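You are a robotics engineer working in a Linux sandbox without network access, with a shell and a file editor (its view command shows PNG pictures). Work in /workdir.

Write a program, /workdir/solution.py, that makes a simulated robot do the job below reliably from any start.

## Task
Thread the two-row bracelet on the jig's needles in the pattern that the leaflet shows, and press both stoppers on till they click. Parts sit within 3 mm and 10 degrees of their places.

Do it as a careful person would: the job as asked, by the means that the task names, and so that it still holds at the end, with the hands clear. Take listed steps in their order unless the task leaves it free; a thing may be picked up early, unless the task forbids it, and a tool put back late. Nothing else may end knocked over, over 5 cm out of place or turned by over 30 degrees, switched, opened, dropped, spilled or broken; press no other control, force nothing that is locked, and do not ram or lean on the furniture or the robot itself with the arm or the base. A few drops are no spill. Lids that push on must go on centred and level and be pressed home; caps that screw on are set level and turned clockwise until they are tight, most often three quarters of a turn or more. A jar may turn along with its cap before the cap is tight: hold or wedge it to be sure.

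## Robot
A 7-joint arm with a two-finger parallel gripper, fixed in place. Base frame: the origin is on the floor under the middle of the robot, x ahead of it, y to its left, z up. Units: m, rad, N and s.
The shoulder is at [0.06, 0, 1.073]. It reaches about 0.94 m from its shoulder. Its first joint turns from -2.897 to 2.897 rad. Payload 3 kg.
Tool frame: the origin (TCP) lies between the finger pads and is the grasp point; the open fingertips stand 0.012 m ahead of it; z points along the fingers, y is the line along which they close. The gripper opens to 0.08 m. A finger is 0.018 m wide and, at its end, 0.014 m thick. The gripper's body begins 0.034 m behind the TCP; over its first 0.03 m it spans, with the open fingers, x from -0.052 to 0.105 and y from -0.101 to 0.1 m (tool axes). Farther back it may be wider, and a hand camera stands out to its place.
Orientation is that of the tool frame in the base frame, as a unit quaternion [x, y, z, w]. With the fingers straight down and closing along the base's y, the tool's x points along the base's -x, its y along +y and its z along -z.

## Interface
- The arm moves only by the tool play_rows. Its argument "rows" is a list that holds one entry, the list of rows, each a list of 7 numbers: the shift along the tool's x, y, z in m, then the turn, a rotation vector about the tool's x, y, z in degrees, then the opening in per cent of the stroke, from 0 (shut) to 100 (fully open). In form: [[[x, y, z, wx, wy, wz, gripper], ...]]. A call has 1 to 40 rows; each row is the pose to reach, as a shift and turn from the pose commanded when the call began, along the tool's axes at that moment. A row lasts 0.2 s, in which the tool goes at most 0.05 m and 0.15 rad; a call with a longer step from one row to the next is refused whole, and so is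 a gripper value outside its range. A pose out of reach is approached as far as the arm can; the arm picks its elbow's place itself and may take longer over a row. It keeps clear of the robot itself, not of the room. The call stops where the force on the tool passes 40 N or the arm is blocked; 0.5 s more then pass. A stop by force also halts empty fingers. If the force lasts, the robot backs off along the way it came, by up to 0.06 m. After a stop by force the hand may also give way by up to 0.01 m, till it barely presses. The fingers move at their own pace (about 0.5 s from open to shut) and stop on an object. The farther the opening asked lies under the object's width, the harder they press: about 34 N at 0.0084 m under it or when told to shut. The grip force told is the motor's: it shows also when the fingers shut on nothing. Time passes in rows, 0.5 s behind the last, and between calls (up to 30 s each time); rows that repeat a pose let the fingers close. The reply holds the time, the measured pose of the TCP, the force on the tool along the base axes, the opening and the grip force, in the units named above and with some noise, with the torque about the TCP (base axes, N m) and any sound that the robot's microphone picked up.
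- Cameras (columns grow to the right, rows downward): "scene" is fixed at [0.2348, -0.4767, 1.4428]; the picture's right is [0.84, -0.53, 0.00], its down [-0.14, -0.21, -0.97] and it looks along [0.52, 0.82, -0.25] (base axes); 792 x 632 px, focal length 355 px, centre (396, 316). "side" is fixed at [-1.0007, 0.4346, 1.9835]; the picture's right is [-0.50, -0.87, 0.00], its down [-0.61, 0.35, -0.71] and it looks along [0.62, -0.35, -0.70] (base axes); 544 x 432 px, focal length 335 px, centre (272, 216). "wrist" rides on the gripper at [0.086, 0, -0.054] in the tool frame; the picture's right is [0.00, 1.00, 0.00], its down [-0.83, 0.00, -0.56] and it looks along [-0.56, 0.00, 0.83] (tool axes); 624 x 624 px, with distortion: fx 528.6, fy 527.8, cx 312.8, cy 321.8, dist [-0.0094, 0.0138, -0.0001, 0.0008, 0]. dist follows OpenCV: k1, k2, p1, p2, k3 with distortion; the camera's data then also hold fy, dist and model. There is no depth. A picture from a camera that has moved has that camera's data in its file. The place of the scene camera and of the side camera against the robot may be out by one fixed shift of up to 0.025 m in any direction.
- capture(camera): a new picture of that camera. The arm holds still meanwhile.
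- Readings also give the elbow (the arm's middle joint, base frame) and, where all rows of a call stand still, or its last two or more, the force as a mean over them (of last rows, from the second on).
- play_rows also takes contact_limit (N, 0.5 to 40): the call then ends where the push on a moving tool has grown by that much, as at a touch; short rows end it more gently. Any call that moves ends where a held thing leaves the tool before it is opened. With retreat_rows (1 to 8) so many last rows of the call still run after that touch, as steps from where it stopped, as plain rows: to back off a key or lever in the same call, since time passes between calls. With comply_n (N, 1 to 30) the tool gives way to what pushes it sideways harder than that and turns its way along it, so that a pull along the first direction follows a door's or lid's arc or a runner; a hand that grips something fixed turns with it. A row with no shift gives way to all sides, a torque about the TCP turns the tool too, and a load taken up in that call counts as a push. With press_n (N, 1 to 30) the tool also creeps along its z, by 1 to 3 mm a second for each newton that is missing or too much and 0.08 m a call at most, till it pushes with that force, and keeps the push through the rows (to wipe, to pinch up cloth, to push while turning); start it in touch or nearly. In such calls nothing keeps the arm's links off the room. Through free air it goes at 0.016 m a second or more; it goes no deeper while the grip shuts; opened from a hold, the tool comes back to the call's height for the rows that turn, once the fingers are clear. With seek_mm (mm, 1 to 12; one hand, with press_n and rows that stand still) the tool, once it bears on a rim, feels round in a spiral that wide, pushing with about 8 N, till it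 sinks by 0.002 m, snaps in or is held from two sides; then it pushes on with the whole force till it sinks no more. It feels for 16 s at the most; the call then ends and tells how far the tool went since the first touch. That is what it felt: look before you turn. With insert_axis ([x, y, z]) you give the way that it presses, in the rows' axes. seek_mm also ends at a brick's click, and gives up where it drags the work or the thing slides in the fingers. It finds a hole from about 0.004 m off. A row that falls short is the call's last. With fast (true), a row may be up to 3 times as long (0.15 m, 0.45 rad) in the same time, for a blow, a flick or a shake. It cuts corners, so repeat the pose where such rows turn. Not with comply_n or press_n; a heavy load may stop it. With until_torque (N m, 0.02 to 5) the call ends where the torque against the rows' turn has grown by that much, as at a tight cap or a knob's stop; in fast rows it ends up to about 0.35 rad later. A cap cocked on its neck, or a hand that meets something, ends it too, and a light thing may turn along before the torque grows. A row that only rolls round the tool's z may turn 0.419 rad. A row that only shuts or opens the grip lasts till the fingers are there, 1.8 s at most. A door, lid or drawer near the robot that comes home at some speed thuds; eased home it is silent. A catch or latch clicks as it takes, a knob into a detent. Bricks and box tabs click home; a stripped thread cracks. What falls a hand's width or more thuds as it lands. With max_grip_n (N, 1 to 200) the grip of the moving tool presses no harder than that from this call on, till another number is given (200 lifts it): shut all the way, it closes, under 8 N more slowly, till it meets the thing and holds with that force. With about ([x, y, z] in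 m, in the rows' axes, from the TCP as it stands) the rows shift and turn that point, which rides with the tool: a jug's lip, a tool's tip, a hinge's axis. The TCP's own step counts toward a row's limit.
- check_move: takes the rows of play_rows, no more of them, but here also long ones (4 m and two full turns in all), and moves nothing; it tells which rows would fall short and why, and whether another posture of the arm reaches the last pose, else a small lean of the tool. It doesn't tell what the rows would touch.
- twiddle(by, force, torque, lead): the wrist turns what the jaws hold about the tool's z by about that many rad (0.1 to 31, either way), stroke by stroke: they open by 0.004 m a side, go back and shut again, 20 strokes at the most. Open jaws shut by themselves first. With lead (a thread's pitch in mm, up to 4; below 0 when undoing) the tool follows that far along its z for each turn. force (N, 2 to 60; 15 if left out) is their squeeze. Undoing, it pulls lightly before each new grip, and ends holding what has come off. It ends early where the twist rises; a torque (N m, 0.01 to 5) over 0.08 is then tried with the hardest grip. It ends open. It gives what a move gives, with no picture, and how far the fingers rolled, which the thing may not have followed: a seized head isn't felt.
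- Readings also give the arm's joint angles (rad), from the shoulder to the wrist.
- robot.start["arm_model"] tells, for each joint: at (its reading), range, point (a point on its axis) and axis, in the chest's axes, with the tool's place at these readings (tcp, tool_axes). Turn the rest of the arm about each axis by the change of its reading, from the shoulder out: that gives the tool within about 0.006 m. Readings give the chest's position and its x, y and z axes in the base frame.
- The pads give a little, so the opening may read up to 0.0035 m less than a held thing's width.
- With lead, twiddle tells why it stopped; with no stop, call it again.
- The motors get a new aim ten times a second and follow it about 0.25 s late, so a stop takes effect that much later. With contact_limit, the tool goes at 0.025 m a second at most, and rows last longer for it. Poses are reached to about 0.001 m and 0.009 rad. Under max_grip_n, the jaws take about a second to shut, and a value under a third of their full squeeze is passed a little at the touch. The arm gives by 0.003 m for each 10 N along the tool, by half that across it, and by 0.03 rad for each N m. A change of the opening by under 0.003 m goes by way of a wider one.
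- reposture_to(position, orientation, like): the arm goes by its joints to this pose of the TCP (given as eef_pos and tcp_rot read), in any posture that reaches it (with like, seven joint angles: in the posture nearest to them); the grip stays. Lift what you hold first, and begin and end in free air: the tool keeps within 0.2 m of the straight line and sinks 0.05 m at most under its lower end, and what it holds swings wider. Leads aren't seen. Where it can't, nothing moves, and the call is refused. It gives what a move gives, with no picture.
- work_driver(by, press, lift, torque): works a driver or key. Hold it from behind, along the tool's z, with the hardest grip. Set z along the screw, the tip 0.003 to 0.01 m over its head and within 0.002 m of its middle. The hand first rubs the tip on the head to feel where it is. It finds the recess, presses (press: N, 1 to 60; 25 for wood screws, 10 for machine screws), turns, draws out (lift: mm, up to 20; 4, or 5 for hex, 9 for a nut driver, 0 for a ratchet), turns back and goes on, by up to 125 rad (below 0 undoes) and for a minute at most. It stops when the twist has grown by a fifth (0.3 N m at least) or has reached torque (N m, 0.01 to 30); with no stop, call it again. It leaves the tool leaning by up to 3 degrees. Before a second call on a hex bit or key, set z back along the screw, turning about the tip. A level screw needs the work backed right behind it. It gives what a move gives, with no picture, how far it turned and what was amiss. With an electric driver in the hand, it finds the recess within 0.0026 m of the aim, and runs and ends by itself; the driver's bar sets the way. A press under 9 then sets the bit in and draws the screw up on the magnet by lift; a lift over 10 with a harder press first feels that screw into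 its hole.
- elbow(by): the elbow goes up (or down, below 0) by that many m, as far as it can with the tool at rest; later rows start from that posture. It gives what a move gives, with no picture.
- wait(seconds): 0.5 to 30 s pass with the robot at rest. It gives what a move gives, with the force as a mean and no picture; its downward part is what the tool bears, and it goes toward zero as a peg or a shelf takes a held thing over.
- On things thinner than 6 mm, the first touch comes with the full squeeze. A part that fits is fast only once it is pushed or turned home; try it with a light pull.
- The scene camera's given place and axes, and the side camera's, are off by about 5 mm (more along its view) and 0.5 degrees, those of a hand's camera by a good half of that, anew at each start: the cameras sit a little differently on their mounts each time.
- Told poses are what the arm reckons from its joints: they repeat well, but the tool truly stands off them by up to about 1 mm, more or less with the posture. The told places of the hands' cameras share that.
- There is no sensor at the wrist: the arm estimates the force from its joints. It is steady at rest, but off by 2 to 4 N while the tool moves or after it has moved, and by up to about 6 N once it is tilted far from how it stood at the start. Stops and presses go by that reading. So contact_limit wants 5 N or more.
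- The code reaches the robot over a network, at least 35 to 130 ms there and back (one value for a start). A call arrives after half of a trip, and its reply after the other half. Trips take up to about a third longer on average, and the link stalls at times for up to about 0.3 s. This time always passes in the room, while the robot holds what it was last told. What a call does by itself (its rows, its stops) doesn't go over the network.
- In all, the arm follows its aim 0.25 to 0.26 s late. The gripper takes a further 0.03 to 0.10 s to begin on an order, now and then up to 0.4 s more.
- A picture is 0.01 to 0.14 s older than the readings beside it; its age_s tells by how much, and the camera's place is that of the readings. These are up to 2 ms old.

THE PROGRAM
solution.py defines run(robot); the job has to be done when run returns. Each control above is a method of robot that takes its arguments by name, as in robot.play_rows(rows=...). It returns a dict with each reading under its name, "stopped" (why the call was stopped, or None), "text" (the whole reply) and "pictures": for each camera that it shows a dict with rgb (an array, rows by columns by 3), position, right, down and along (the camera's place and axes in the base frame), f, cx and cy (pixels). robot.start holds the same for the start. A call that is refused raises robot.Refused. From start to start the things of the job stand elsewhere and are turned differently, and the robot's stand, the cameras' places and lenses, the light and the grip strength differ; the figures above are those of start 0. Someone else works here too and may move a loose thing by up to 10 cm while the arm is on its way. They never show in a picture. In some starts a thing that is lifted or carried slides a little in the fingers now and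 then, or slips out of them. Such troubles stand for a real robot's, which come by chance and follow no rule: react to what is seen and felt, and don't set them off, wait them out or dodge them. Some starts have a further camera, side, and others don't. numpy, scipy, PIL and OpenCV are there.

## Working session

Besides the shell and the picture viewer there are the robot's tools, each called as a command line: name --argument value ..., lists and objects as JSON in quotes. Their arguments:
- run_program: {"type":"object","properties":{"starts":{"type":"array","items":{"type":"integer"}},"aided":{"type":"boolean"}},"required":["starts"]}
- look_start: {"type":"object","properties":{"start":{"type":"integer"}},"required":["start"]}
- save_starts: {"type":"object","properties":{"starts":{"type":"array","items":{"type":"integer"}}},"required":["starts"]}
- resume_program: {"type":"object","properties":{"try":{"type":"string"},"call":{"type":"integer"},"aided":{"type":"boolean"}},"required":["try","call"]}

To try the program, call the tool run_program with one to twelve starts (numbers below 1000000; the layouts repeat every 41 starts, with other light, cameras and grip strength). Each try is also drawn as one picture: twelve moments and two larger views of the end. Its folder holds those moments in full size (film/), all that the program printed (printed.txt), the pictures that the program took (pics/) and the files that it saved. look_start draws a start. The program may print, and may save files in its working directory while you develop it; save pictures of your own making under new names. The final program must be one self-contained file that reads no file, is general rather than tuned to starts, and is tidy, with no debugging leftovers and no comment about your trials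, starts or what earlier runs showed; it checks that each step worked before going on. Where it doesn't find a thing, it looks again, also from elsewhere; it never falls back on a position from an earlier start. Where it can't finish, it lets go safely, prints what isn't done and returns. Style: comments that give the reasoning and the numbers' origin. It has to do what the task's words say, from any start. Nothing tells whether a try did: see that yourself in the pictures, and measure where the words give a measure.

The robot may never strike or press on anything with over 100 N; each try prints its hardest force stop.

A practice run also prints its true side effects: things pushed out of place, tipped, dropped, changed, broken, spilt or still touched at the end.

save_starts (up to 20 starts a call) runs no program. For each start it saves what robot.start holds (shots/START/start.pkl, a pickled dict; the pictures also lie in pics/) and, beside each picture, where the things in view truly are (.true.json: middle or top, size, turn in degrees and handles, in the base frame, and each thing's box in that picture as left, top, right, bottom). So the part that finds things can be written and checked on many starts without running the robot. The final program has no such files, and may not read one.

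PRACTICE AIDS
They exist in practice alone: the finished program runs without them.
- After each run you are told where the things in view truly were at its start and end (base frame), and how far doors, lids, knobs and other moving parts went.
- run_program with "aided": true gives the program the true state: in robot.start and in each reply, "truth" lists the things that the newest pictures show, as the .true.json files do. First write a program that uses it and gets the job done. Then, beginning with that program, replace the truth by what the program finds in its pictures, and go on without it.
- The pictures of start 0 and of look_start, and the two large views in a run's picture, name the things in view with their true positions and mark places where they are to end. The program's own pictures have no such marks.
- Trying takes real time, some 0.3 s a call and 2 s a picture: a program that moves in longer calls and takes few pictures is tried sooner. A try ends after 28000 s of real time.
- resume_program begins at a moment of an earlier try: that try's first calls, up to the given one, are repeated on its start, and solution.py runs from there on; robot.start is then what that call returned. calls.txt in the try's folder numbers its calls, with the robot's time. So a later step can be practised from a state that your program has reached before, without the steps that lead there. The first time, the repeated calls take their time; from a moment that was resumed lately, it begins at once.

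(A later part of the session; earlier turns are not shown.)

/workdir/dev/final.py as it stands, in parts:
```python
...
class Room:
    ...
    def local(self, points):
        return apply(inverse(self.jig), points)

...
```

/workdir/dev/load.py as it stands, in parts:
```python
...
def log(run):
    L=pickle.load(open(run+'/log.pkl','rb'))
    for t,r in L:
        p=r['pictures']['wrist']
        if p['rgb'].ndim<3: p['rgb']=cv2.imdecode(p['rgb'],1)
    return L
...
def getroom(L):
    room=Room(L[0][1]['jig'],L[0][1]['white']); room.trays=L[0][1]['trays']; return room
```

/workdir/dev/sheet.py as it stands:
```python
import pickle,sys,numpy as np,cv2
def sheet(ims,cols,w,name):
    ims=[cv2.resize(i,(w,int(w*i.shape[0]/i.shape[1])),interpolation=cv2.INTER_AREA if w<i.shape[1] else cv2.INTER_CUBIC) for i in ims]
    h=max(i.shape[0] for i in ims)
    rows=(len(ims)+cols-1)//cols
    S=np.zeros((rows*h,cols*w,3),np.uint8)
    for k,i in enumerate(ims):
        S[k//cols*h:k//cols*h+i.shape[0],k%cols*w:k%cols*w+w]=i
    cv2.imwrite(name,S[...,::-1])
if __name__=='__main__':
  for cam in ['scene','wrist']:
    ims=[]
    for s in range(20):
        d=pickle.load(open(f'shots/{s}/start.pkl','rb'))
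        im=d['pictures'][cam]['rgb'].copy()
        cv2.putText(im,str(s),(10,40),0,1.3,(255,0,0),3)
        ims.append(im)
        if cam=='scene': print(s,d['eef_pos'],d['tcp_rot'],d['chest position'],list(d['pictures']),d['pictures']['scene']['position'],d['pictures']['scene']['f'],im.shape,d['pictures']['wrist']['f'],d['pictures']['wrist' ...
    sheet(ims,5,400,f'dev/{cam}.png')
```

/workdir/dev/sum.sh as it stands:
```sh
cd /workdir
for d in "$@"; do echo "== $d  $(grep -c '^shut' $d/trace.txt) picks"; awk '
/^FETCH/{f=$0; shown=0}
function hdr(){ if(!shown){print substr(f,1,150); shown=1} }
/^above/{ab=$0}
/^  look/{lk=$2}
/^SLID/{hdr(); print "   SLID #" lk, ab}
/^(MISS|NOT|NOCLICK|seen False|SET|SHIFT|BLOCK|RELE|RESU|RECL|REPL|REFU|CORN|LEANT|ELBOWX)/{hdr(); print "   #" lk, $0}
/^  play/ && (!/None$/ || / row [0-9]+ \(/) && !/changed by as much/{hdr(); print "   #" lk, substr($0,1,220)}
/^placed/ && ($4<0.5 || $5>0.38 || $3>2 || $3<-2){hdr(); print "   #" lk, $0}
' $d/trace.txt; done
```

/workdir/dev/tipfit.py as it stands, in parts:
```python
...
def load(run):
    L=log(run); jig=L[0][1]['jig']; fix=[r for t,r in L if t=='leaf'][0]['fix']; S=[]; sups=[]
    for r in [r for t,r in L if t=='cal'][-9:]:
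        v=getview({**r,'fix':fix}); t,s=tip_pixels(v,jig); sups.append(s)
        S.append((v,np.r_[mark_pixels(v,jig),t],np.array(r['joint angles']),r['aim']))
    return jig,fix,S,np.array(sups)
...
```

View /workdir/runs/049_start180/film.png

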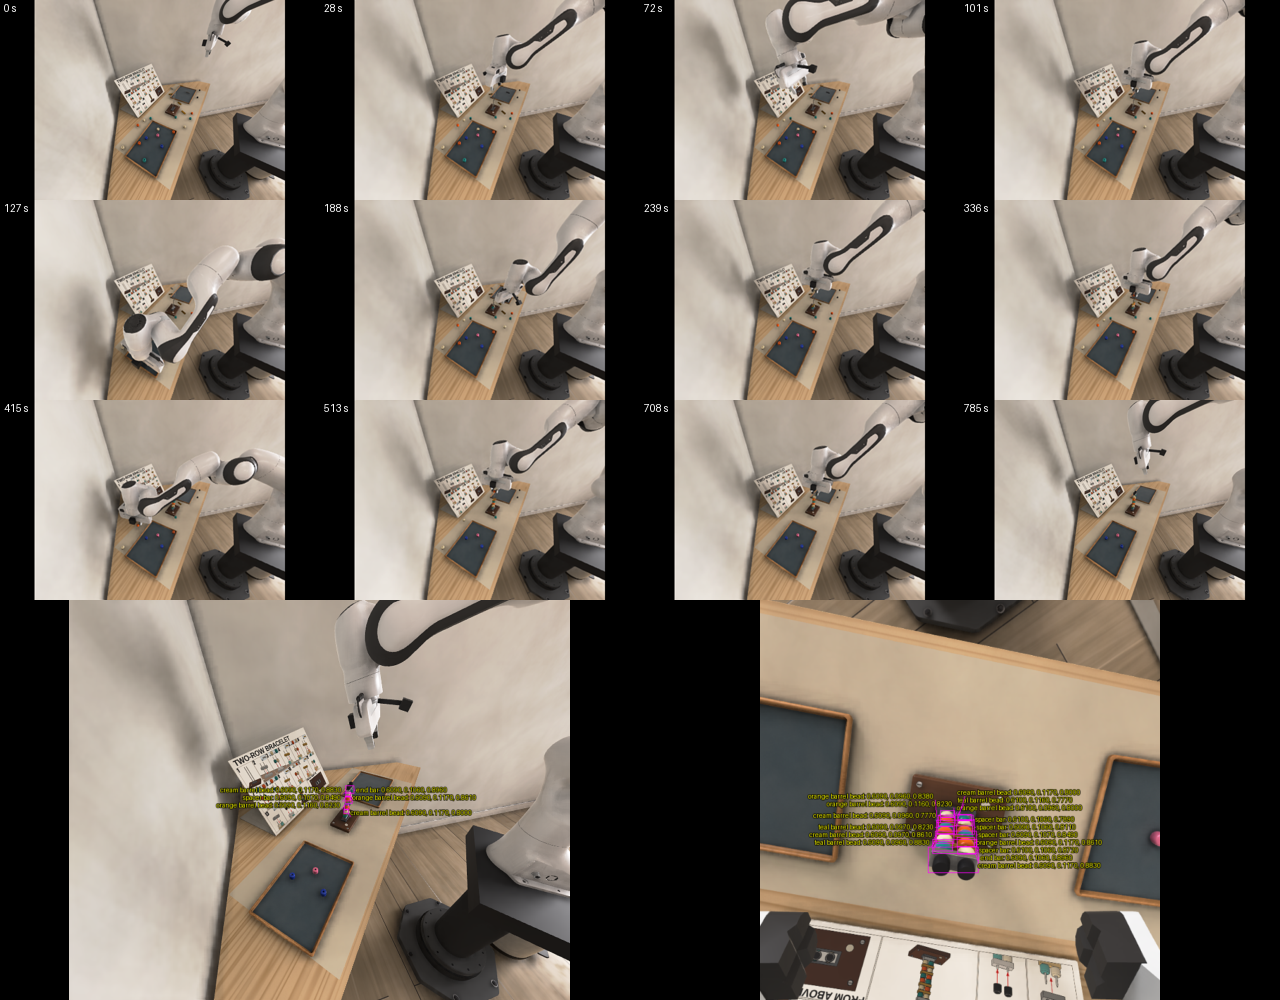

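run_program --starts '[138,139,140,141,142,143,144,145,146,147,148,149]' --aided true

```text
start 138: the program ran to its end; ended at 708 s after 491 calls; force stops 0; side effects: none; picture: runs/050_start138/film.png
truly, at the start (base frame, m): end bar middle [0.363, -0.179, 0.745], turned 101.0 degrees; teal barrel bead middle [0.491, 0.012, 0.747], turned -175.0 degrees; spacer bar middle [0.478, -0.247, 0.748], turned -14.0 degrees; cream barrel bead middle [0.538, 0.074, 0.751], turned 104.0 degrees; orange barrel bead middle [0.348, -0.101, 0.747], turned 84.0 degrees; spacer bar middle [0.549, -0.355, 0.748], turned 94.0 degrees; orange barrel bead middle [0.362, 0.188, 0.747], turned -124.0 degrees; teal barrel bead middle [0.342, 0.259, 0.747], turned 148.0 degrees; teal barrel bead middle [0.661, 0.188, 0.747], turned 119.0 degrees; orange barrel bead middle [0.36, 0.35, 0.747], turned -73.0 degrees; spacer bar middle [0.435, -0.07, 0.744], turned -98.0 degrees; orange barrel bead middle [0.334, -0.014, 0.747], turned -82.0 degrees; cream barrel bead middle [0.404, -0.038, 0.747], turned -35.0 degrees; spacer bar middle [0.653, -0.313, 0.744], turned -127.0 degrees; cream barrel bead middle [0.364, 0.288, 0.747], turned 38.0 degrees; teal barrel bead middle [0.59, 0.085, 0.747], turned 123.0 degrees
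truly, at the end (base frame, m): end bar middle [0.503, -0.07, 0.765], turned 87.0 degrees; teal barrel bead middle [0.504, -0.08, 0.883], turned -41.0 degrees; cream barrel bead middle [0.504, -0.06, 0.883], turned 170.0 degrees; spacer bar middle [0.502, -0.071, 0.849], turned -90.0 degrees; cream barrel bead middle [0.503, -0.08, 0.861], turned 99.0 degrees; orange barrel bead middle [0.503, -0.08, 0.838], turned 71.0 degrees; spacer bar middle [0.503, -0.07, 0.789], turned 90.0 degrees; orange barrel bead middle [0.503, -0.061, 0.823], turned -89.0 degrees; teal barrel bead middle [0.503, -0.06, 0.777], turned 143.0 degrees; teal barrel bead middle [0.503, -0.06, 0.838], turned 25.0 degrees; orange barrel bead middle [0.504, -0.08, 0.8], turned -70.0 degrees; spacer bar middle [0.504, -0.071, 0.872], turned -90.0 degrees; orange barrel bead middle [0.504, -0.06, 0.861], turned -37.0 degrees; cream barrel bead middle [0.503, -0.08, 0.777], turned -69.0 degrees; spacer bar middle [0.503, -0.071, 0.811], turned -89.0 degrees; cream barrel bead middle [0.503, -0.06, 0.8], turned 99.0 degrees
The bracelet is threaded as the leaflet shows, and both stoppers have clicked.

start 139: the program ran to its end; ended at 718 s after 488 calls; force stops 0; side effects: none; picture: runs/050_start139/film.png
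truly, at the start (base frame, m): end bar middle [0.76, -0.201, 0.745], turned 145.0 degrees; teal barrel bead middle [0.557, 0.171, 0.747], turned 116.0 degrees; cream barrel bead middle [0.613, 0.329, 0.751], turned -5.0 degrees; spacer bar middle [0.723, -0.093, 0.744], turned 51.0 degrees; cream barrel bead middle [0.74, 0.313, 0.747], turned -67.0 degrees; orange barrel bead middle [0.465, 0.068, 0.747], turned -39.0 degrees; spacer bar middle [0.525, 0.089, 0.744], turned 153.0 degrees; orange barrel bead middle [0.656, 0.462, 0.751], turned -22.0 degrees; teal barrel bead middle [0.578, 0.515, 0.751], turned 103.0 degrees; teal barrel bead middle [0.46, 0.127, 0.747], turned -79.0 degrees; orange barrel bead middle [0.519, 0.297, 0.751], turned -93.0 degrees; orange barrel bead middle [0.749, 0.369, 0.747], turned -158.0 degrees; cream barrel bead middle [0.473, 0.22, 0.747], turned -62.0 degrees; spacer bar middle [0.593, -0.001, 0.744], turned 153.0 degrees; cream barrel bead middle [0.719, 0.525, 0.747], turned -21.0 degrees; teal barrel bead middle [0.71, 0.274, 0.747], turned 87.0 degrees
truly, at the end (base frame, m): end bar middle [0.609, 0.105, 0.896], turned -90.0 degrees; teal barrel bead middle [0.61, 0.096, 0.883], turned -110.0 degrees; cream barrel bead middle [0.61, 0.096, 0.777], turned -5.0 degrees; spacer bar middle [0.609, 0.106, 0.811], turned 90.0 degrees; cream barrel bead middle [0.609, 0.096, 0.861], turned 13.0 degrees; orange barrel bead middle [0.609, 0.096, 0.8], turned -1.0 degrees; spacer bar middle [0.609, 0.106, 0.789], turned -90.0 degrees; orange barrel bead middle [0.609, 0.116, 0.823], turned 58.0 degrees; teal barrel bead middle [0.61, 0.116, 0.777], turned 103.0 degrees; teal barrel bead middle [0.609, 0.096, 0.823], turned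 -79.0 degrees; orange barrel bead middle [0.61, 0.116, 0.861], turned -92.0 degrees; spacer bar middle [0.61, 0.106, 0.872], turned 90.0 degrees; orange barrel bead middle [0.609, 0.096, 0.838], turned -172.0 degrees; cream barrel bead middle [0.609, 0.116, 0.8], turned -62.0 degrees; spacer bar middle [0.61, 0.106, 0.849], turned -90.0 degrees; cream barrel bead middle [0.609, 0.116, 0.883], turned 24.0 degrees
The bracelet is threaded as the leaflet shows, and both stoppers have clicked.

start 140: the program ran to its end; ended at 717 s after 493 calls; force stops 0; side effects: none; picture: runs/050_start140/film.png
truly, at the start (base frame, m): end bar middle [0.569, -0.343, 0.749], turned 165.0 degrees; teal barrel bead middle [0.419, 0.116, 0.747], turned 32.0 degrees; cream barrel bead middle [0.738, 0.389, 0.747], turned 3.0 degrees; spacer bar middle [0.503, -0.149, 0.748], turned -98.0 degrees; cream barrel bead middle [0.564, 0.39, 0.751], turned -118.0 degrees; orange barrel bead middle [0.52, 0.024, 0.747], turned 172.0 degrees; spacer bar middle [0.493, 0.105, 0.744], turned 87.0 degrees; orange barrel bead middle [0.695, 0.507, 0.747], turned 54.0 degrees; teal barrel bead middle [0.694, 0.262, 0.747], turned 83.0 degrees; teal barrel bead middle [0.439, 0.147, 0.747], turned 46.0 degrees; orange barrel bead middle [0.445, 0.472, 0.747], turned -137.0 degrees; spacer bar middle [0.489, -0.098, 0.744], turned -98.0 degrees; orange barrel bead middle [0.704, 0.324, 0.747], turned 109.0 degrees; cream barrel bead middle [0.717, 0.452, 0.747], turned 143.0 degrees; spacer bar middle [0.422, -0.201, 0.744], turned -68.0 degrees; cream barrel bead middle [0.548, 0.23, 0.751], turned -19.0 degrees
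truly, at the end (base frame, m): end bar middle [0.574, 0.071, 0.896], turned 89.0 degrees; teal barrel bead middle [0.574, 0.081, 0.838], turned 30.0 degrees; cream barrel bead middle [0.574, 0.08, 0.8], turned 33.0 degrees; spacer bar middle [0.574, 0.071, 0.872], turned 90.0 degrees; cream barrel bead middle [0.574, 0.081, 0.883], turned -117.0 degrees; orange barrel bead middle [0.575, 0.06, 0.838], turned -113.0 degrees; spacer bar middle [0.574, 0.071, 0.811], turned 91.0 degrees; orange barrel bead middle [0.573, 0.081, 0.861], turned 99.0 degrees; teal barrel bead middle [0.575, 0.061, 0.883], turned 153.0 degrees; teal barrel bead middle [0.574, 0.061, 0.823], turned 47.0 degrees; orange barrel bead middle [0.574, 0.081, 0.823], turned -161.0 degrees; spacer bar middle [0.573, 0.071, 0.849], turned 90.0 degrees; orange barrel bead middle [0.574, 0.061, 0.8], turned 89.0 degrees; cream barrel bead middle [0.574, 0.06, 0.861], turned -171.0 degrees; spacer bar middle [0.574, 0.071, 0.789], turned -90.0 degrees; cream barrel bead middle [0.574, 0.06, 0.777], turned -20.0 degrees
The bracelet is threaded as the leaflet shows, and both stoppers have clicked.

start 141: the program ran to its end; ended at 679 s after 483 calls; force stops 0; side effects: none; picture: runs/050_start141/film.png
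truly, at the start (base frame, m): end bar middle [0.553, 0.128, 0.749], turned 149.0 degrees; teal barrel bead middle [0.355, 0.618, 0.747], turned -88.0 degrees; cream barrel bead middle [0.048, 0.551, 0.747], turned -126.0 degrees; spacer bar middle [0.669, 0.085, 0.748], turned 65.0 degrees; cream barrel bead middle [0.424, 0.319, 0.747], turned -142.0 degrees; orange barrel bead middle [0.283, 0.353, 0.747], turned -73.0 degrees; spacer bar middle [0.337, 0.346, 0.744], turned 161.0 degrees; orange barrel bead middle [0.309, 0.676, 0.747], turned -143.0 degrees; teal barrel bead middle [0.128, 0.554, 0.751], turned 66.0 degrees; teal barrel bead middle [0.205, 0.578, 0.751], turned -36.0 degrees; orange barrel bead middle [0.141, 0.457, 0.747], turned 14.0 degrees; spacer bar middle [0.625, 0.361, 0.744], turned 150.0 degrees; orange barrel bead middle [0.081, 0.686, 0.747], turned 131.0 degrees; cream barrel bead middle [0.195, 0.783, 0.747], turned 48.0 degrees; spacer bar middle [0.313, 0.296, 0.744], turned -122.0 degrees; cream barrel bead middle [0.225, 0.38, 0.747], turned -176.0 degrees
truly, at the end (base frame, m): end bar middle [0.406, 0.406, 0.896], turned 135.0 degrees; teal barrel bead middle [0.399, 0.413, 0.838], turned -23.0 degrees; cream barrel bead middle [0.413, 0.398, 0.777], turned -114.0 degrees; spacer bar middle [0.406, 0.406, 0.811], turned 135.0 degrees; cream barrel bead middle [0.414, 0.399, 0.861], turned -110.0 degrees; orange barrel bead middle [0.399, 0.413, 0.861], turned -99.0 degrees; spacer bar middle [0.406, 0.406, 0.872], turned 134.0 degrees; orange barrel bead middle [0.412, 0.399, 0.838], turned -159.0 degrees; teal barrel bead middle [0.412, 0.399, 0.883], turned 157.0 degrees; teal barrel bead middle [0.398, 0.412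, 0.777], turned -29.0 degrees; orange barrel bead middle [0.399, 0.413, 0.823], turned 14.0 degrees; spacer bar middle [0.406, 0.405, 0.849], turned 135.0 degrees; orange barrel bead middle [0.413, 0.399, 0.8], turned 130.0 degrees; cream barrel bead middle [0.399, 0.413, 0.883], turned 93.0 degrees; spacer bar middle [0.406, 0.406, 0.789], turned -45.0 degrees; cream barrel bead middle [0.399, 0.414, 0.8], turned -176.0 degrees
The bracelet is threaded as the leaflet shows, and both stoppers have clicked.

start 142: the program ran to its end; ended at 694 s after 490 calls; force stops 0; side effects: none; picture: runs/050_start142/film.png
truly, at the start (base frame, m): end bar middle [0.082, -0.653, 0.745], turned 155.0 degrees; teal barrel bead middle [0.466, -0.3, 0.747], turned 55.0 degrees; cream barrel bead middle [0.817, -0.239, 0.747], turned 176.0 degrees; spacer bar middle [0.26, -0.65, 0.748], turned -82.0 degrees; cream barrel bead middle [0.804, -0.286, 0.747], turned -87.0 degrees; orange barrel bead middle [0.401, -0.3, 0.747], turned -83.0 degrees; orange barrel bead middle [0.691, -0.342, 0.747], turned -97.0 degrees; teal barrel bead middle [0.756, -0.307, 0.747], turned 106.0 degrees; teal barrel bead middle [0.316, -0.326, 0.747], turned 54.0 degrees; orange barrel bead middle [0.572, -0.061, 0.747], turned 11.0 degrees; spacer bar middle [0.393, -0.617, 0.744], turned 175.0 degrees; orange barrel bead middle [0.422, -0.237, 0.747], turned 103.0 degrees; cream barrel bead middle [0.547, -0.178, 0.751], turned 111.0 degrees; spacer bar middle [0.233, -0.702, 0.748], turned -95.0 degrees; cream barrel bead middle [0.734, -0.094, 0.747], turned 112.0 degrees; teal barrel bead middle [0.63, 0.001, 0.747], turned 4.0 degrees
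truly, at the end (base frame, m): end bar middle [0.455, -0.405, 0.765], turned -135.0 degrees; teal barrel bead middle [0.448, -0.412, 0.883], turned 50.0 degrees; cream barrel bead middle [0.462, -0.398, 0.8], turned -145.0 degrees; spacer bar middle [0.456, -0.406, 0.789], turned -135.0 degrees; cream barrel bead middle [0.448, -0.413, 0.861], turned -22.0 degrees; orange barrel bead middle [0.448, -0.413, 0.838], turned -113.0 degrees; spacer bar middle [0.456, -0.406, 0.849], turned 44.0 degrees; orange barrel bead middle [0.463, -0.399, 0.861], turned -24.0 degrees; teal barrel bead middle [0.462, -0.399, 0.838], turned 101.0 degrees; teal barrel bead middle [0.448, -0.413, 0.823], turned 55.0 degrees; orange barrel bead middle [0.449, -0.413, 0.8], turned 12.0 degrees; spacer bar middle [0.455, -0.405, 0.811], turned -135.0 degrees; orange barrel bead middle [0.463, -0.399, 0.823], turned 104.0 degrees; cream barrel bead middle [0.462, -0.399, 0.883], turned 21.0 degrees; spacer bar middle [0.455, -0.405, 0.872], turned -135.0 degrees; cream barrel bead middle [0.448, -0.413, 0.777], turned 112.0 degrees
The bracelet is threaded as the leaflet shows, and both stoppers have clicked.

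start 143: the program ran to its end; ended at 685 s after 483 calls; force stops 0; side effects: none; picture: runs/050_start143/film.png
truly, at the start (base frame, m): end bar middle [0.484, -0.093, 0.749], turned -114.0 degrees; teal barrel bead middle [0.281, 0.363, 0.747], turned -123.0 degrees; cream barrel bead middle [0.313, 0.285, 0.747], turned -24.0 degrees; spacer bar middle [0.389, -0.226, 0.744], turned -144.0 degrees; cream barrel bead middle [0.408, 0.518, 0.751], turned 156.0 degrees; orange barrel bead middle [0.294, 0.502, 0.747], turned -116.0 degrees; spacer bar middle [0.285, -0.03, 0.744], turned -72.0 degrees; orange barrel bead middle [0.576, 0.589, 0.747], turned 36.0 degrees; teal barrel bead middle [0.551, 0.629, 0.747], turned -143.0 degrees; teal barrel bead middle [0.336, 0.657, 0.747], turned 147.0 degrees; orange barrel bead middle [0.419, 0.653, 0.747], turned -101.0 degrees; spacer bar middle [0.365, -0.1, 0.748], turned -26.0 degrees; orange barrel bead middle [0.585, 0.523, 0.747], turned -59.0 degrees; cream barrel bead middle [0.345, 0.533, 0.751], turned -20.0 degrees; spacer bar middle [0.594, -0.036, 0.744], turned 158.0 degrees; cream barrel bead middle [0.281, 0.587, 0.747], turned -158.0 degrees
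truly, at the end (base frame, m): end bar middle [0.432, 0.212, 0.896], turned -90.0 degrees; teal barrel bead middle [0.433, 0.202, 0.823], turned -122.0 degrees; spacer bar middle [0.432, 0.212, 0.789], turned -90.0 degrees; spacer bar middle [0.432, 0.213, 0.872], turned -90.0 degrees; orange barrel bead middle [0.432, 0.223, 0.861], turned 81.0 degrees; teal barrel bead middle [0.432, 0.202, 0.883], turned -98.0 degrees; spacer bar middle [0.433, 0.212, 0.811], turned -90.0 degrees; orange barrel bead middle [0.432, 0.223, 0.823], turned -34.0 degrees; cream barrel bead middle [0.432, 0.222, 0.883], turned -100.0 degrees; spacer bar middle [0.433, 0.212, 0.849], turned 90.0 degrees; teal barrel bead middle [0.433, 0.222, 0.838], turned -113.0 degrees; end bar middle [0.433, 0.212, 0.765], turned -90.0 degrees; bead stopper middle [0.432, 0.222, 0.909], turned -104.0 degrees; bead stopper middle [0.432, 0.202, 0.909], turned -105.0 degrees; leaflet middle [0.716, 0.212, 0.873], turned -90.0 degrees; pink barrel bead middle [0.412, 0.424, 0.751], turned -90.0 degrees
The bracelet is threaded as the leaflet shows, and both stoppers have clicked.

start 144: the program ran to its end; ended at 787 s after 539 calls; force stops 0; side effects: none; picture: runs/050_start144/film.png
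truly, at the start (base frame, m): end bar middle [0.517, -0.14, 0.749], turned -68.0 degrees; teal barrel bead middle [0.521, 0.546, 0.747], turned 21.0 degrees; cream barrel bead middle [0.358, 0.476, 0.747], turned 23.0 degrees; spacer bar middle [0.586, -0.203, 0.744], turned 95.0 degrees; cream barrel bead middle [0.343, 0.203, 0.747], turned -106.0 degrees; orange barrel bead middle [0.369, 0.131, 0.747], turned -176.0 degrees; spacer bar middle [0.515, -0.208, 0.748], turned -79.0 degrees; orange barrel bead middle [0.6, 0.565, 0.747], turned 8.0 degrees; teal barrel bead middle [0.342, 0.382, 0.747], turned -100.0 degrees; teal barrel bead middle [0.632, 0.37, 0.747], turned -115.0 degrees; orange barrel bead middle [0.613, 0.312, 0.747], turned 145.0 degrees; spacer bar middle [0.357, -0.103, 0.744], turned -41.0 degrees; orange barrel bead middle [0.43, 0.113, 0.747], turned 99.0 degrees; cream barrel bead middle [0.342, 0.305, 0.747], turned -77.0 degrees; spacer bar middle [0.367, 0.069, 0.744], turned -55.0 degrees; cream barrel bead middle [0.463, 0.253, 0.747], turned 7.0 degrees
truly, at the end (base frame, m): end bar middle [0.503, 0.142, 0.765], turned -90.0 degrees; teal barrel bead middle [0.503, 0.152, 0.838], turned 21.0 degrees; cream barrel bead middle [0.503, 0.152, 0.8], turned 70.0 degrees; spacer bar middle [0.503, 0.142, 0.872], turned 90.0 degrees; orange barrel bead middle [0.503, 0.131, 0.8], turned -176.0 degrees; spacer bar middle [0.503, 0.142, 0.789], turned -90.0 degrees; orange barrel bead middle [0.503, 0.152, 0.861], turned 53.0 degrees; teal barrel bead middle [0.503, 0.151, 0.777], turned -98.0 degrees; teal barrel bead middle [0.503, 0.131, 0.823], turned -40.0 degrees; orange barrel bead middle [0.503, 0.152, 0.823], turned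 -156.0 degrees; spacer bar middle [0.503, 0.142, 0.849], turned -90.0 degrees; orange barrel bead middle [0.503, 0.132, 0.838], turned 174.0 degrees; cream barrel bead middle [0.503, 0.151, 0.884], turned -77.0 degrees; spacer bar middle [0.503, 0.141, 0.812], turned -91.0 degrees; cream barrel bead middle [0.503, 0.131, 0.861], turned 12.0 degrees; teal barrel bead middle [0.503, 0.132, 0.884], turned 93.0 degrees
The bracelet is threaded as the leaflet shows, and both stoppers have clicked.

start 145: the program ran to its end; ended at 771 s after 535 calls; force stops 0; side effects: none; picture: runs/050_start145/film.png
truly, at the start (base frame, m): end bar middle [0.469, 0.103, 0.745], turned -117.0 degrees; teal barrel bead middle [0.594, 0.106, 0.747], turned -154.0 degrees; cream barrel bead middle [0.642, 0.139, 0.747], turned 153.0 degrees; spacer bar middle [0.588, -0.039, 0.744], turned 25.0 degrees; cream barrel bead middle [0.52, 0.35, 0.751], turned -150.0 degrees; orange barrel bead middle [0.579, 0.38, 0.751], turned 84.0 degrees; spacer bar middle [0.475, -0.109, 0.744], turned 45.0 degrees; orange barrel bead middle [0.499, 0.078, 0.747], turned 41.0 degrees; teal barrel bead middle [0.536, 0.463, 0.747], turned 105.0 degrees; teal barrel bead middle [0.471, 0.027, 0.747], turned -96.0 degrees; orange barrel bead middle [0.525, 0.128, 0.747], turned -110.0 degrees; spacer bar middle [0.511, -0.024, 0.744], turned 18.0 degrees; orange barrel bead middle [0.727, 0.46, 0.747], turned -141.0 degrees; cream barrel bead middle [0.46, 0.264, 0.747], turned -28.0 degrees; spacer bar middle [0.633, -0.409, 0.744], turned 57.0 degrees; cream barrel bead middle [0.557, 0.067, 0.747], turned 59.0 degrees
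truly, at the end (base frame, m): end bar middle [0.61, 0.035, 0.896], turned -90.0 degrees; teal barrel bead middle [0.609, 0.046, 0.838], turned -139.0 degrees; cream barrel bead middle [0.609, 0.026, 0.861], turned 179.0 degrees; spacer bar middle [0.609, 0.035, 0.872], turned 90.0 degrees; cream barrel bead middle [0.609, 0.046, 0.8], turned -69.0 degrees; orange barrel bead middle [0.609, 0.025, 0.8], turned 83.0 degrees; spacer bar middle [0.609, 0.035, 0.811], turned 90.0 degrees; orange barrel bead middle [0.609, 0.026, 0.838], turned 11.0 degrees; teal barrel bead middle [0.609, 0.046, 0.777], turned 100.0 degrees; teal barrel bead middle [0.61, 0.026, 0.823], turned -96.0 degrees; orange barrel bead middle [0.609, 0.046, 0.823], turned -111.0 degrees; spacer bar middle [0.609, 0.035, 0.789], turned 91.0 degrees; orange barrel bead middle [0.61, 0.045, 0.861], turned -96.0 degrees; cream barrel bead middle [0.609, 0.026, 0.777], turned -28.0 degrees; spacer bar middle [0.608, 0.036, 0.849], turned 90.0 degrees; cream barrel bead middle [0.61, 0.046, 0.883], turned 155.0 degrees
The bracelet is threaded as the leaflet shows, and both stoppers have clicked.

start 146: the program ran to its end; ended at 728 s after 493 calls; force stops 0; side effects: none; picture: runs/050_start146/film.png
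truly, at the start (base frame, m): end bar middle [0.634, -0.102, 0.745], turned -10.0 degrees; teal barrel bead middle [0.391, 0.197, 0.747], turned -17.0 degrees; cream barrel bead middle [0.447, 0.465, 0.751], turned -117.0 degrees; spacer bar middle [0.4, 0.105, 0.744], turned -177.0 degrees; orange barrel bead middle [0.496, 0.498, 0.751], turned -146.0 degrees; spacer bar middle [0.514, -0.068, 0.748], turned 29.0 degrees; orange barrel bead middle [0.371, 0.441, 0.747], turned 169.0 degrees; teal barrel bead middle [0.416, 0.16, 0.747], turned 110.0 degrees; teal barrel bead middle [0.44, 0.518, 0.751], turned -142.0 degrees; spacer bar middle [0.367, -0.028, 0.744], turned 28.0 degrees; orange barrel bead middle [0.509, 0.457, 0.751], turned 111.0 degrees; cream barrel bead middle [0.583, 0.571, 0.747], turned -148.0 degrees; spacer bar middle [0.483, 0.046, 0.744], turned 143.0 degrees; cream barrel bead middle [0.521, 0.555, 0.747], turned 35.0 degrees; teal barrel bead middle [0.439, 0.209, 0.747], turned 53.0 degrees; end bar middle [0.601, -0.302, 0.745], turned -89.0 degrees
truly, at the end (base frame, m): end bar middle [0.503, 0.141, 0.765], turned 91.0 degrees; spacer bar middle [0.503, 0.141, 0.811], turned 90.0 degrees; orange barrel bead middle [0.503, 0.151, 0.861], turned -112.0 degrees; teal barrel bead middle [0.503, 0.151, 0.838], turned -144.0 degrees; orange barrel bead middle [0.503, 0.131, 0.838], turned 95.0 degrees; cream barrel bead middle [0.503, 0.152, 0.883], turned -104.0 degrees; teal barrel bead middle [0.503, 0.131, 0.883], turned 172.0 degrees; end bar middle [0.504, 0.142, 0.896], turned -90.0 degrees; bead stopper middle [0.503, 0.151, 0.909], turned -114.0 degrees; bead stopper middle [0.503, 0.131, 0.909], turned -90.0 degrees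; leaflet middle [0.787, 0.141, 0.873], turned -90.0 degrees; pink barrel bead middle [0.483, 0.353, 0.751], turned -90.0 degrees; blue barrel bead middle [0.535, 0.401, 0.751], turned -90.0 degrees; barrel bead tray middle [0.483, 0.401, 0.745], turned -90.0 degrees; two-hole bar tray middle [0.485, -0.118, 0.745], turned -93.0 degrees
The bracelet is threaded as the leaflet shows, and both stoppers have clicked.

start 147: the program ran to its end; ended at 756 s after 519 calls; force stops 0; side effects: none; picture: runs/050_start147/film.png
truly, at the start (base frame, m): end bar middle [0.421, -0.179, 0.745], turned 19.0 degrees; teal barrel bead middle [0.634, 0.33, 0.751], turned -154.0 degrees; cream barrel bead middle [0.419, 0.278, 0.747], turned 46.0 degrees; spacer bar middle [0.732, -0.105, 0.744], turned -91.0 degrees; cream barrel bead middle [0.496, 0.351, 0.751], turned 150.0 degrees; orange barrel bead middle [0.486, 0.18, 0.747], turned 36.0 degrees; spacer bar middle [0.427, 0.123, 0.744], turned 17.0 degrees; orange barrel bead middle [0.448, 0.361, 0.747], turned -96.0 degrees; teal barrel bead middle [0.469, 0.576, 0.747], turned -20.0 degrees; teal barrel bead middle [0.705, 0.495, 0.747], turned -30.0 degrees; orange barrel bead middle [0.413, 0.377, 0.747], turned -42.0 degrees; spacer bar middle [0.704, -0.234, 0.744], turned -33.0 degrees; orange barrel bead middle [0.527, 0.523, 0.751], turned -27.0 degrees; cream barrel bead middle [0.717, 0.352, 0.747], turned -150.0 degrees; spacer bar middle [0.598, -0.295, 0.744], turned -82.0 degrees; cream barrel bead middle [0.693, 0.553, 0.747], turned 168.0 degrees
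truly, at the end (base frame, m): end bar middle [0.574, 0.141, 0.765], turned 89.0 degrees; teal barrel bead middle [0.574, 0.132, 0.883], turned -67.0 degrees; cream barrel bead middle [0.574, 0.131, 0.777], turned 46.0 degrees; spacer bar middle [0.574, 0.142, 0.872], turned -90.0 degrees; cream barrel bead middle [0.574, 0.152, 0.8], turned -152.0 degrees; orange barrel bead middle [0.574, 0.152, 0.823], turned 126.0 degrees; spacer bar middle [0.574, 0.142, 0.789], turned 90.0 degrees; orange barrel bead middle [0.574, 0.132, 0.838], turned -6.0 degrees; teal barrel bead middle [0.574, 0.151, 0.777], turned -21.0 degrees; teal barrel bead middle [0.574, 0.151, 0.838], turned 29.0 degrees; orange barrel bead middle [0.574, 0.131, 0.8], turned -58.0 degrees; spacer bar middle [0.574, 0.142, 0.849], turned 90.0 degrees; orange barrel bead middle [0.575, 0.151, 0.861], turned -25.0 degrees; cream barrel bead middle [0.574, 0.131, 0.861], turned -55.0 degrees; spacer bar middle [0.574, 0.141, 0.811], turned -90.0 degrees; cream barrel bead middle [0.574, 0.151, 0.883], turned -142.0 degrees
The bracelet is threaded as the leaflet shows, and both stoppers have clicked.

start 148: the program ran to its end; ended at 674 s after 486 calls; force stops 0; side effects: none; picture: runs/050_start148/film.png
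truly, at the start (base frame, m): end bar middle [0.58, -0.032, 0.745], turned 128.0 degrees; teal barrel bead middle [0.741, 0.326, 0.747], turned -102.0 degrees; cream barrel bead middle [0.55, 0.272, 0.751], turned 26.0 degrees; spacer bar middle [0.502, 0.063, 0.744], turned 138.0 degrees; cream barrel bead middle [0.803, 0.413, 0.747], turned 100.0 degrees; orange barrel bead middle [0.539, 0.151, 0.747], turned -30.0 degrees; spacer bar middle [0.488, -0.232, 0.744], turned 128.0 degrees; orange barrel bead middle [0.493, 0.174, 0.747], turned -45.0 degrees; teal barrel bead middle [0.773, 0.285, 0.747], turned -88.0 degrees; teal barrel bead middle [0.483, 0.503, 0.747], turned -128.0 degrees; orange barrel bead middle [0.504, 0.425, 0.747], turned -14.0 degrees; spacer bar middle [0.632, -0.355, 0.744], turned 32.0 degrees; orange barrel bead middle [0.62, 0.231, 0.751], turned 65.0 degrees; cream barrel bead middle [0.61, 0.146, 0.747], turned -70.0 degrees; spacer bar middle [0.545, 0.036, 0.744], turned 75.0 degrees; cream barrel bead middle [0.497, 0.117, 0.747], turned 90.0 degrees
truly, at the end (base frame, m): end bar middle [0.645, 0.071, 0.765], turned 91.0 degrees; teal barrel bead middle [0.645, 0.08, 0.838], turned -31.0 degrees; cream barrel bead middle [0.645, 0.081, 0.8], turned -65.0 degrees; spacer bar middle [0.645, 0.071, 0.789], turned 90.0 degrees; cream barrel bead middle [0.644, 0.081, 0.883], turned 0.0 degrees; orange barrel bead middle [0.644, 0.062, 0.838], turned -35.0 degrees; spacer bar middle [0.644, 0.071, 0.872], turned 90.0 degrees; orange barrel bead middle [0.644, 0.081, 0.823], turned -45.0 degrees; teal barrel bead middle [0.644, 0.06, 0.883], turned -14.0 degrees; teal barrel bead middle [0.644, 0.061, 0.823], turned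 -126.0 degrees; orange barrel bead middle [0.645, 0.081, 0.861], turned 46.0 degrees; spacer bar middle [0.644, 0.071, 0.811], turned 90.0 degrees; orange barrel bead middle [0.644, 0.061, 0.8], turned 66.0 degrees; cream barrel bead middle [0.645, 0.06, 0.861], turned -62.0 degrees; spacer bar middle [0.645, 0.071, 0.849], turned 90.0 degrees; cream barrel bead middle [0.644, 0.061, 0.777], turned 90.0 degrees
The bracelet is threaded as the leaflet shows, and both stoppers have clicked.

start 149: the program ran to its end; ended at 708 s after 500 calls; force stops 0; side effects: none; picture: runs/050_start149/film.png
truly, at the start (base frame, m): end bar middle [0.496, -0.009, 0.745], turned -82.0 degrees; teal barrel bead middle [0.463, 0.266, 0.747], turned -141.0 degrees; cream barrel bead middle [0.54, 0.484, 0.747], turned 39.0 degrees; spacer bar middle [0.441, 0.111, 0.744], turned -43.0 degrees; cream barrel bead middle [0.772, 0.261, 0.747], turned 39.0 degrees; orange barrel bead middle [0.745, 0.444, 0.747], turned -128.0 degrees; spacer bar middle [0.46, -0.155, 0.744], turned 46.0 degrees; orange barrel bead middle [0.462, 0.042, 0.747], turned 45.0 degrees; teal barrel bead middle [0.526, 0.127, 0.747], turned 107.0 degrees; teal barrel bead middle [0.615, 0.471, 0.747], turned -65.0 degrees; orange barrel bead middle [0.572, 0.449, 0.747], turned -11.0 degrees; spacer bar middle [0.637, -0.272, 0.748], turned -172.0 degrees; orange barrel bead middle [0.467, 0.446, 0.747], turned -76.0 degrees; cream barrel bead middle [0.555, 0.216, 0.751], turned -178.0 degrees; spacer bar middle [0.731, -0.183, 0.744], turned -151.0 degrees; cream barrel bead middle [0.499, 0.079, 0.747], turned 110.0 degrees
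truly, at the end (base frame, m): end bar middle [0.61, 0.035, 0.765], turned -90.0 degrees; teal barrel bead middle [0.609, 0.026, 0.823], turned -142.0 degrees; cream barrel bead middle [0.61, 0.026, 0.777], turned 37.0 degrees; spacer bar middle [0.61, 0.035, 0.811], turned -90.0 degrees; cream barrel bead middle [0.609, 0.026, 0.861], turned 150.0 degrees; orange barrel bead middle [0.61, 0.045, 0.861], turned -82.0 degrees; spacer bar middle [0.609, 0.035, 0.789], turned 91.0 degrees; orange barrel bead middle [0.609, 0.026, 0.838], turned 50.0 degrees; teal barrel bead middle [0.609, 0.046, 0.777], turned 118.0 degrees; teal barrel bead middle [0.609, 0.046, 0.838], turned -65.0 degrees; orange barrel bead middle [0.609, 0.025, 0.8], turned -11.0 degrees; spacer bar middle [0.609, 0.036, 0.872], turned -90.0 degrees; orange barrel bead middle [0.609, 0.046, 0.823], turned -77.0 degrees; cream barrel bead middle [0.609, 0.045, 0.883], turned -175.0 degrees; spacer bar middle [0.61, 0.035, 0.849], turned -91.0 degrees; cream barrel bead middle [0.61, 0.045, 0.8], turned 85.0 degrees
The bracelet is threaded as the leaflet shows, and both stoppers have clicked.
```

```bash
cd /workdir && sh dev/sum.sh runs/050_* | grep -v '^FETCH\|SLID' | cut -c1-170
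```

```text
== runs/050_start138  20 picks
   #27 BLOCK gone [-0.    0.58 -2.78] 0.16
   #93 seen False [ 25.45 361.77  11.43] 0.97 0.95 True
== runs/050_start139  20 picks
   #75 SHIFT orange [-89.76 191.04  11.42] [25.98 15.    0.  ]
== runs/050_start140  20 picks
   #37 BLOCK gone [-0.   -0.   -0.93] 0.01
   #93 seen False [ -9.64 319.63  11.43] 0.97 0.95 True
== runs/050_start141  20 picks
== runs/050_start142  20 picks
   #87 SHIFT spacer [  51.66 -366.91    8.  ] [-25.98  15.     0.  ]
== runs/050_start143  20 picks
== runs/050_start144  20 picks
   #37 BLOCK gone [ 0.   -0.88 -0.41] 0.03
   #93 seen False [-161.83  162.85    7.43] 0.69 0.97 True
   #93 RESURVEY cream
   #100 RESURVEY cream
== runs/050_start145  20 picks
   #62 BLOCK gone [0.   0.4  0.83] 0.01
   #63 seen False [146.03 334.96   7.43] 0.88 0.94 True
   #63 SHIFT teal [-15.82  69.72   7.43] [-15.    25.98   0.  ]
   #90 SHIFT spacer [-21.79 -74.51   4.  ] [-55.   0.   0.]
   #93 seen False [-68.54 -74.51   4.  ] 0.82 0.92 True
   #103 RESURVEY teal
== runs/050_start146  20 picks
   #100 SHIFT end [  98.29 -444.19    5.  ] [-90.   0.   0.]
== runs/050_start147  21 picks
   #33   play 22 [574.6 141.  934. ] [ 57.1  89.2 144.9] [0.8, 1.2, -0.2] 0.0 180.4   stopped in row 10: the held thing left the tool; the commanded pose is now the measu
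   #33 RELEASED by itself spacer
== runs/050_start148  20 picks
   #32 BLOCK gone [-0.    0.59  0.31] -0.07
   #88 seen False [-156.83 -302.64    4.  ] 0.92 0.9 True
== runs/050_start149  20 picks
   #27 BLOCK gone [-0.    0.85 -0.3 ] 0.07
   #93 seen False [-54.79 180.98  11.42] 0.97 0.95 True
   #98 SHIFT teal [ 61.85 378.53  11.42] [-25.98 -15.     0.  ]
```

```bash
cd /workdir && awk '/^  look 9[0-9] |^  look 10[0-9] /{p=1} /^  look 11[0-9] /{p=0} p' runs/050_start144/trace.txt | grep -v '^  play' | cut -c1-150 | head -60; python - <<'EOF'
exec(open('dev/load.py').read())
L=log('runs/050_start144'); room=getroom(L)
for i in range(88,110):
    T=L[i][1].get('truth') or []
    T=T if isinstance(T,list) else T.get('things',[])
    print(i,L[i][0],[(room.local(np.array(t['centre']))*1e3).round().tolist() for t in T if 'cream' in t['name'] and t['centre'][2]<0.76])
EOF
```

```text
  look 90 spacer_shut [-0.058, 0.651, -0.274, 2.1, 0.403, 0.436, -0.63]
shut [ 2.95  0.02 10.24] moved [0.37 0.02 0.  ] 0.55 0.83
carry [   0. -150.   48.]
  look 91 above [0.576, -0.016, -0.271, 2.487, -0.009, 0.668, 0.412]
above [-0.  -0.  -0.1] 1.1
  look 92 spacer_front [0.579, -0.278, -0.265, 2.724, -0.342, 0.459, 0.611]
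placed spacer -0.6 0.78 0.14
FETCH cream [-161.83  162.85    7.43] yaw=0 pitch=0 skew=0 w=17 aside=0.0 lift=0 slack=6.0 gap=16.9 body=38 reach=117 cost=0.0
  look 93 cream_look [1.124, 0.065, -0.291, 2.683, 0.026, 0.398, -0.759]
lost cream [-161.83  162.85    7.43]
seen False [-161.83  162.85    7.43] 0.69 0.97 True
RESURVEY cream
  look 94 sur [0.463, 0.291, -0.82, 1.829, 0.061, 1.504, -0.398]
  look 95 sur [0.656, 0.175, -0.66, 1.915, 0.106, 1.513, -0.042]
  look 96 sur [0.834, 0.288, -0.543, 1.765, 0.26, 1.545, 0.216]
  look 97 sur [0.901, 0.588, -0.419, 1.312, 0.422, 1.665, 0.464]
  look 98 sur [1.176, 0.695, -0.386, 1.159, 0.353, 1.422, 0.805]
  look 99 sur [1.121, -0.094, -0.815, 2.478, -0.105, 0.731, 1.435]
  look 100 sur [1.414, -0.152, -1.112, 2.478, -0.197, 0.742, -1.724]
ELBOW [1.237, 0.154, -0.974, 1.885, 0.101, 1.515, -0.091]
REPOSTURE [0.342, 0.098, -0.035, 1.876, 0.003, 1.518, -0.005] None
RESURVEY cream
  look 101 sur [-0.129, -0.059, -0.504, 2.166, -0.201, 1.262, -0.539]
  look 102 sur [0.045, -0.096, -0.279, 2.204, -0.115, 1.435, -0.187]
  look 103 sur [0.216, -0.117, -0.07, 2.231, 0.054, 1.436, 0.131]
  look 104 sur [0.379, 0.065, 0.113, 2.021, 0.19, 1.436, 0.435]
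  look 105 sur [0.548, 0.412, 0.234, 1.562, 0.199, 1.484, 0.731]
  look 106 sur [0.3, -0.075, 0.009, 2.491, 0.0, 0.719, 1.361]
  look 107 sur [0.401, -0.073, -0.093, 2.487, -0.007, 0.726, -1.864]
new cream [-170.71  254.74    7.43] 0.64 0.95
FETCH cream [-171.2   254.51    7.43] yaw=0 pitch=0 skew=0 w=17 aside=0.0 lift=0 slack=6.0 gap=22.2 body=27 reach=149 cost=0.0
  look 108 cream_look [0.738, 0.213, 0.216, 2.463, -0.101, 0.478, -0.529]
seen True [-170.55  255.21    7.43] 0.68 0.96 True
plan yaw=0 pitch=0 skew=0 w=17 aside=0.0 lift=0 slack=6.0 gap=21.7 body=47 reach=150 cost=0.0
  look 109 cream_down [0.805, 0.492, 0.124, 2.403, -0.237, 0.258, -0.428]
down [-0.   -0.17 -0.47] 0.76
88 spacer_look [[-170.0, 255.0, 7.0]]
89 spacer_down [[-170.0, 255.0, 7.0]]
90 spacer_shut [[-170.0, 255.0, 7.0]]
91 above [[-170.0, 255.0, 7.0]]
92 spacer_front [[-170.0, 255.0, 7.0]]
93 cream_look [[-170.0, 255.0, 7.0]]
94 sur [[-170.0, 255.0, 7.0]]
95 sur [[-170.0, 255.0, 7.0]]
96 sur [[-170.0, 255.0, 7.0]]
97 sur [[-170.0, 255.0, 7.0]]
98 sur [[-170.0, 255.0, 7.0]]
99 sur [[-170.0, 255.0, 7.0]]
100 sur [[-170.0, 255.0, 7.0]]
101 sur [[-170.0, 255.0, 7.0]]
102 sur [[-170.0, 255.0, 7.0]]
103 sur [[-170.0, 255.0, 7.0]]
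104 sur [[-170.0, 255.0, 7.0]]
105 sur [[-170.0, 255.0, 7.0]]
106 sur [[-170.0, 255.0, 7.0]]
107 sur [[-170.0, 255.0, 7.0]]
108 cream_look [[-170.0, 255.0, 7.0]]
109 cream_down [[-170.0, 255.0, 7.0]]
```

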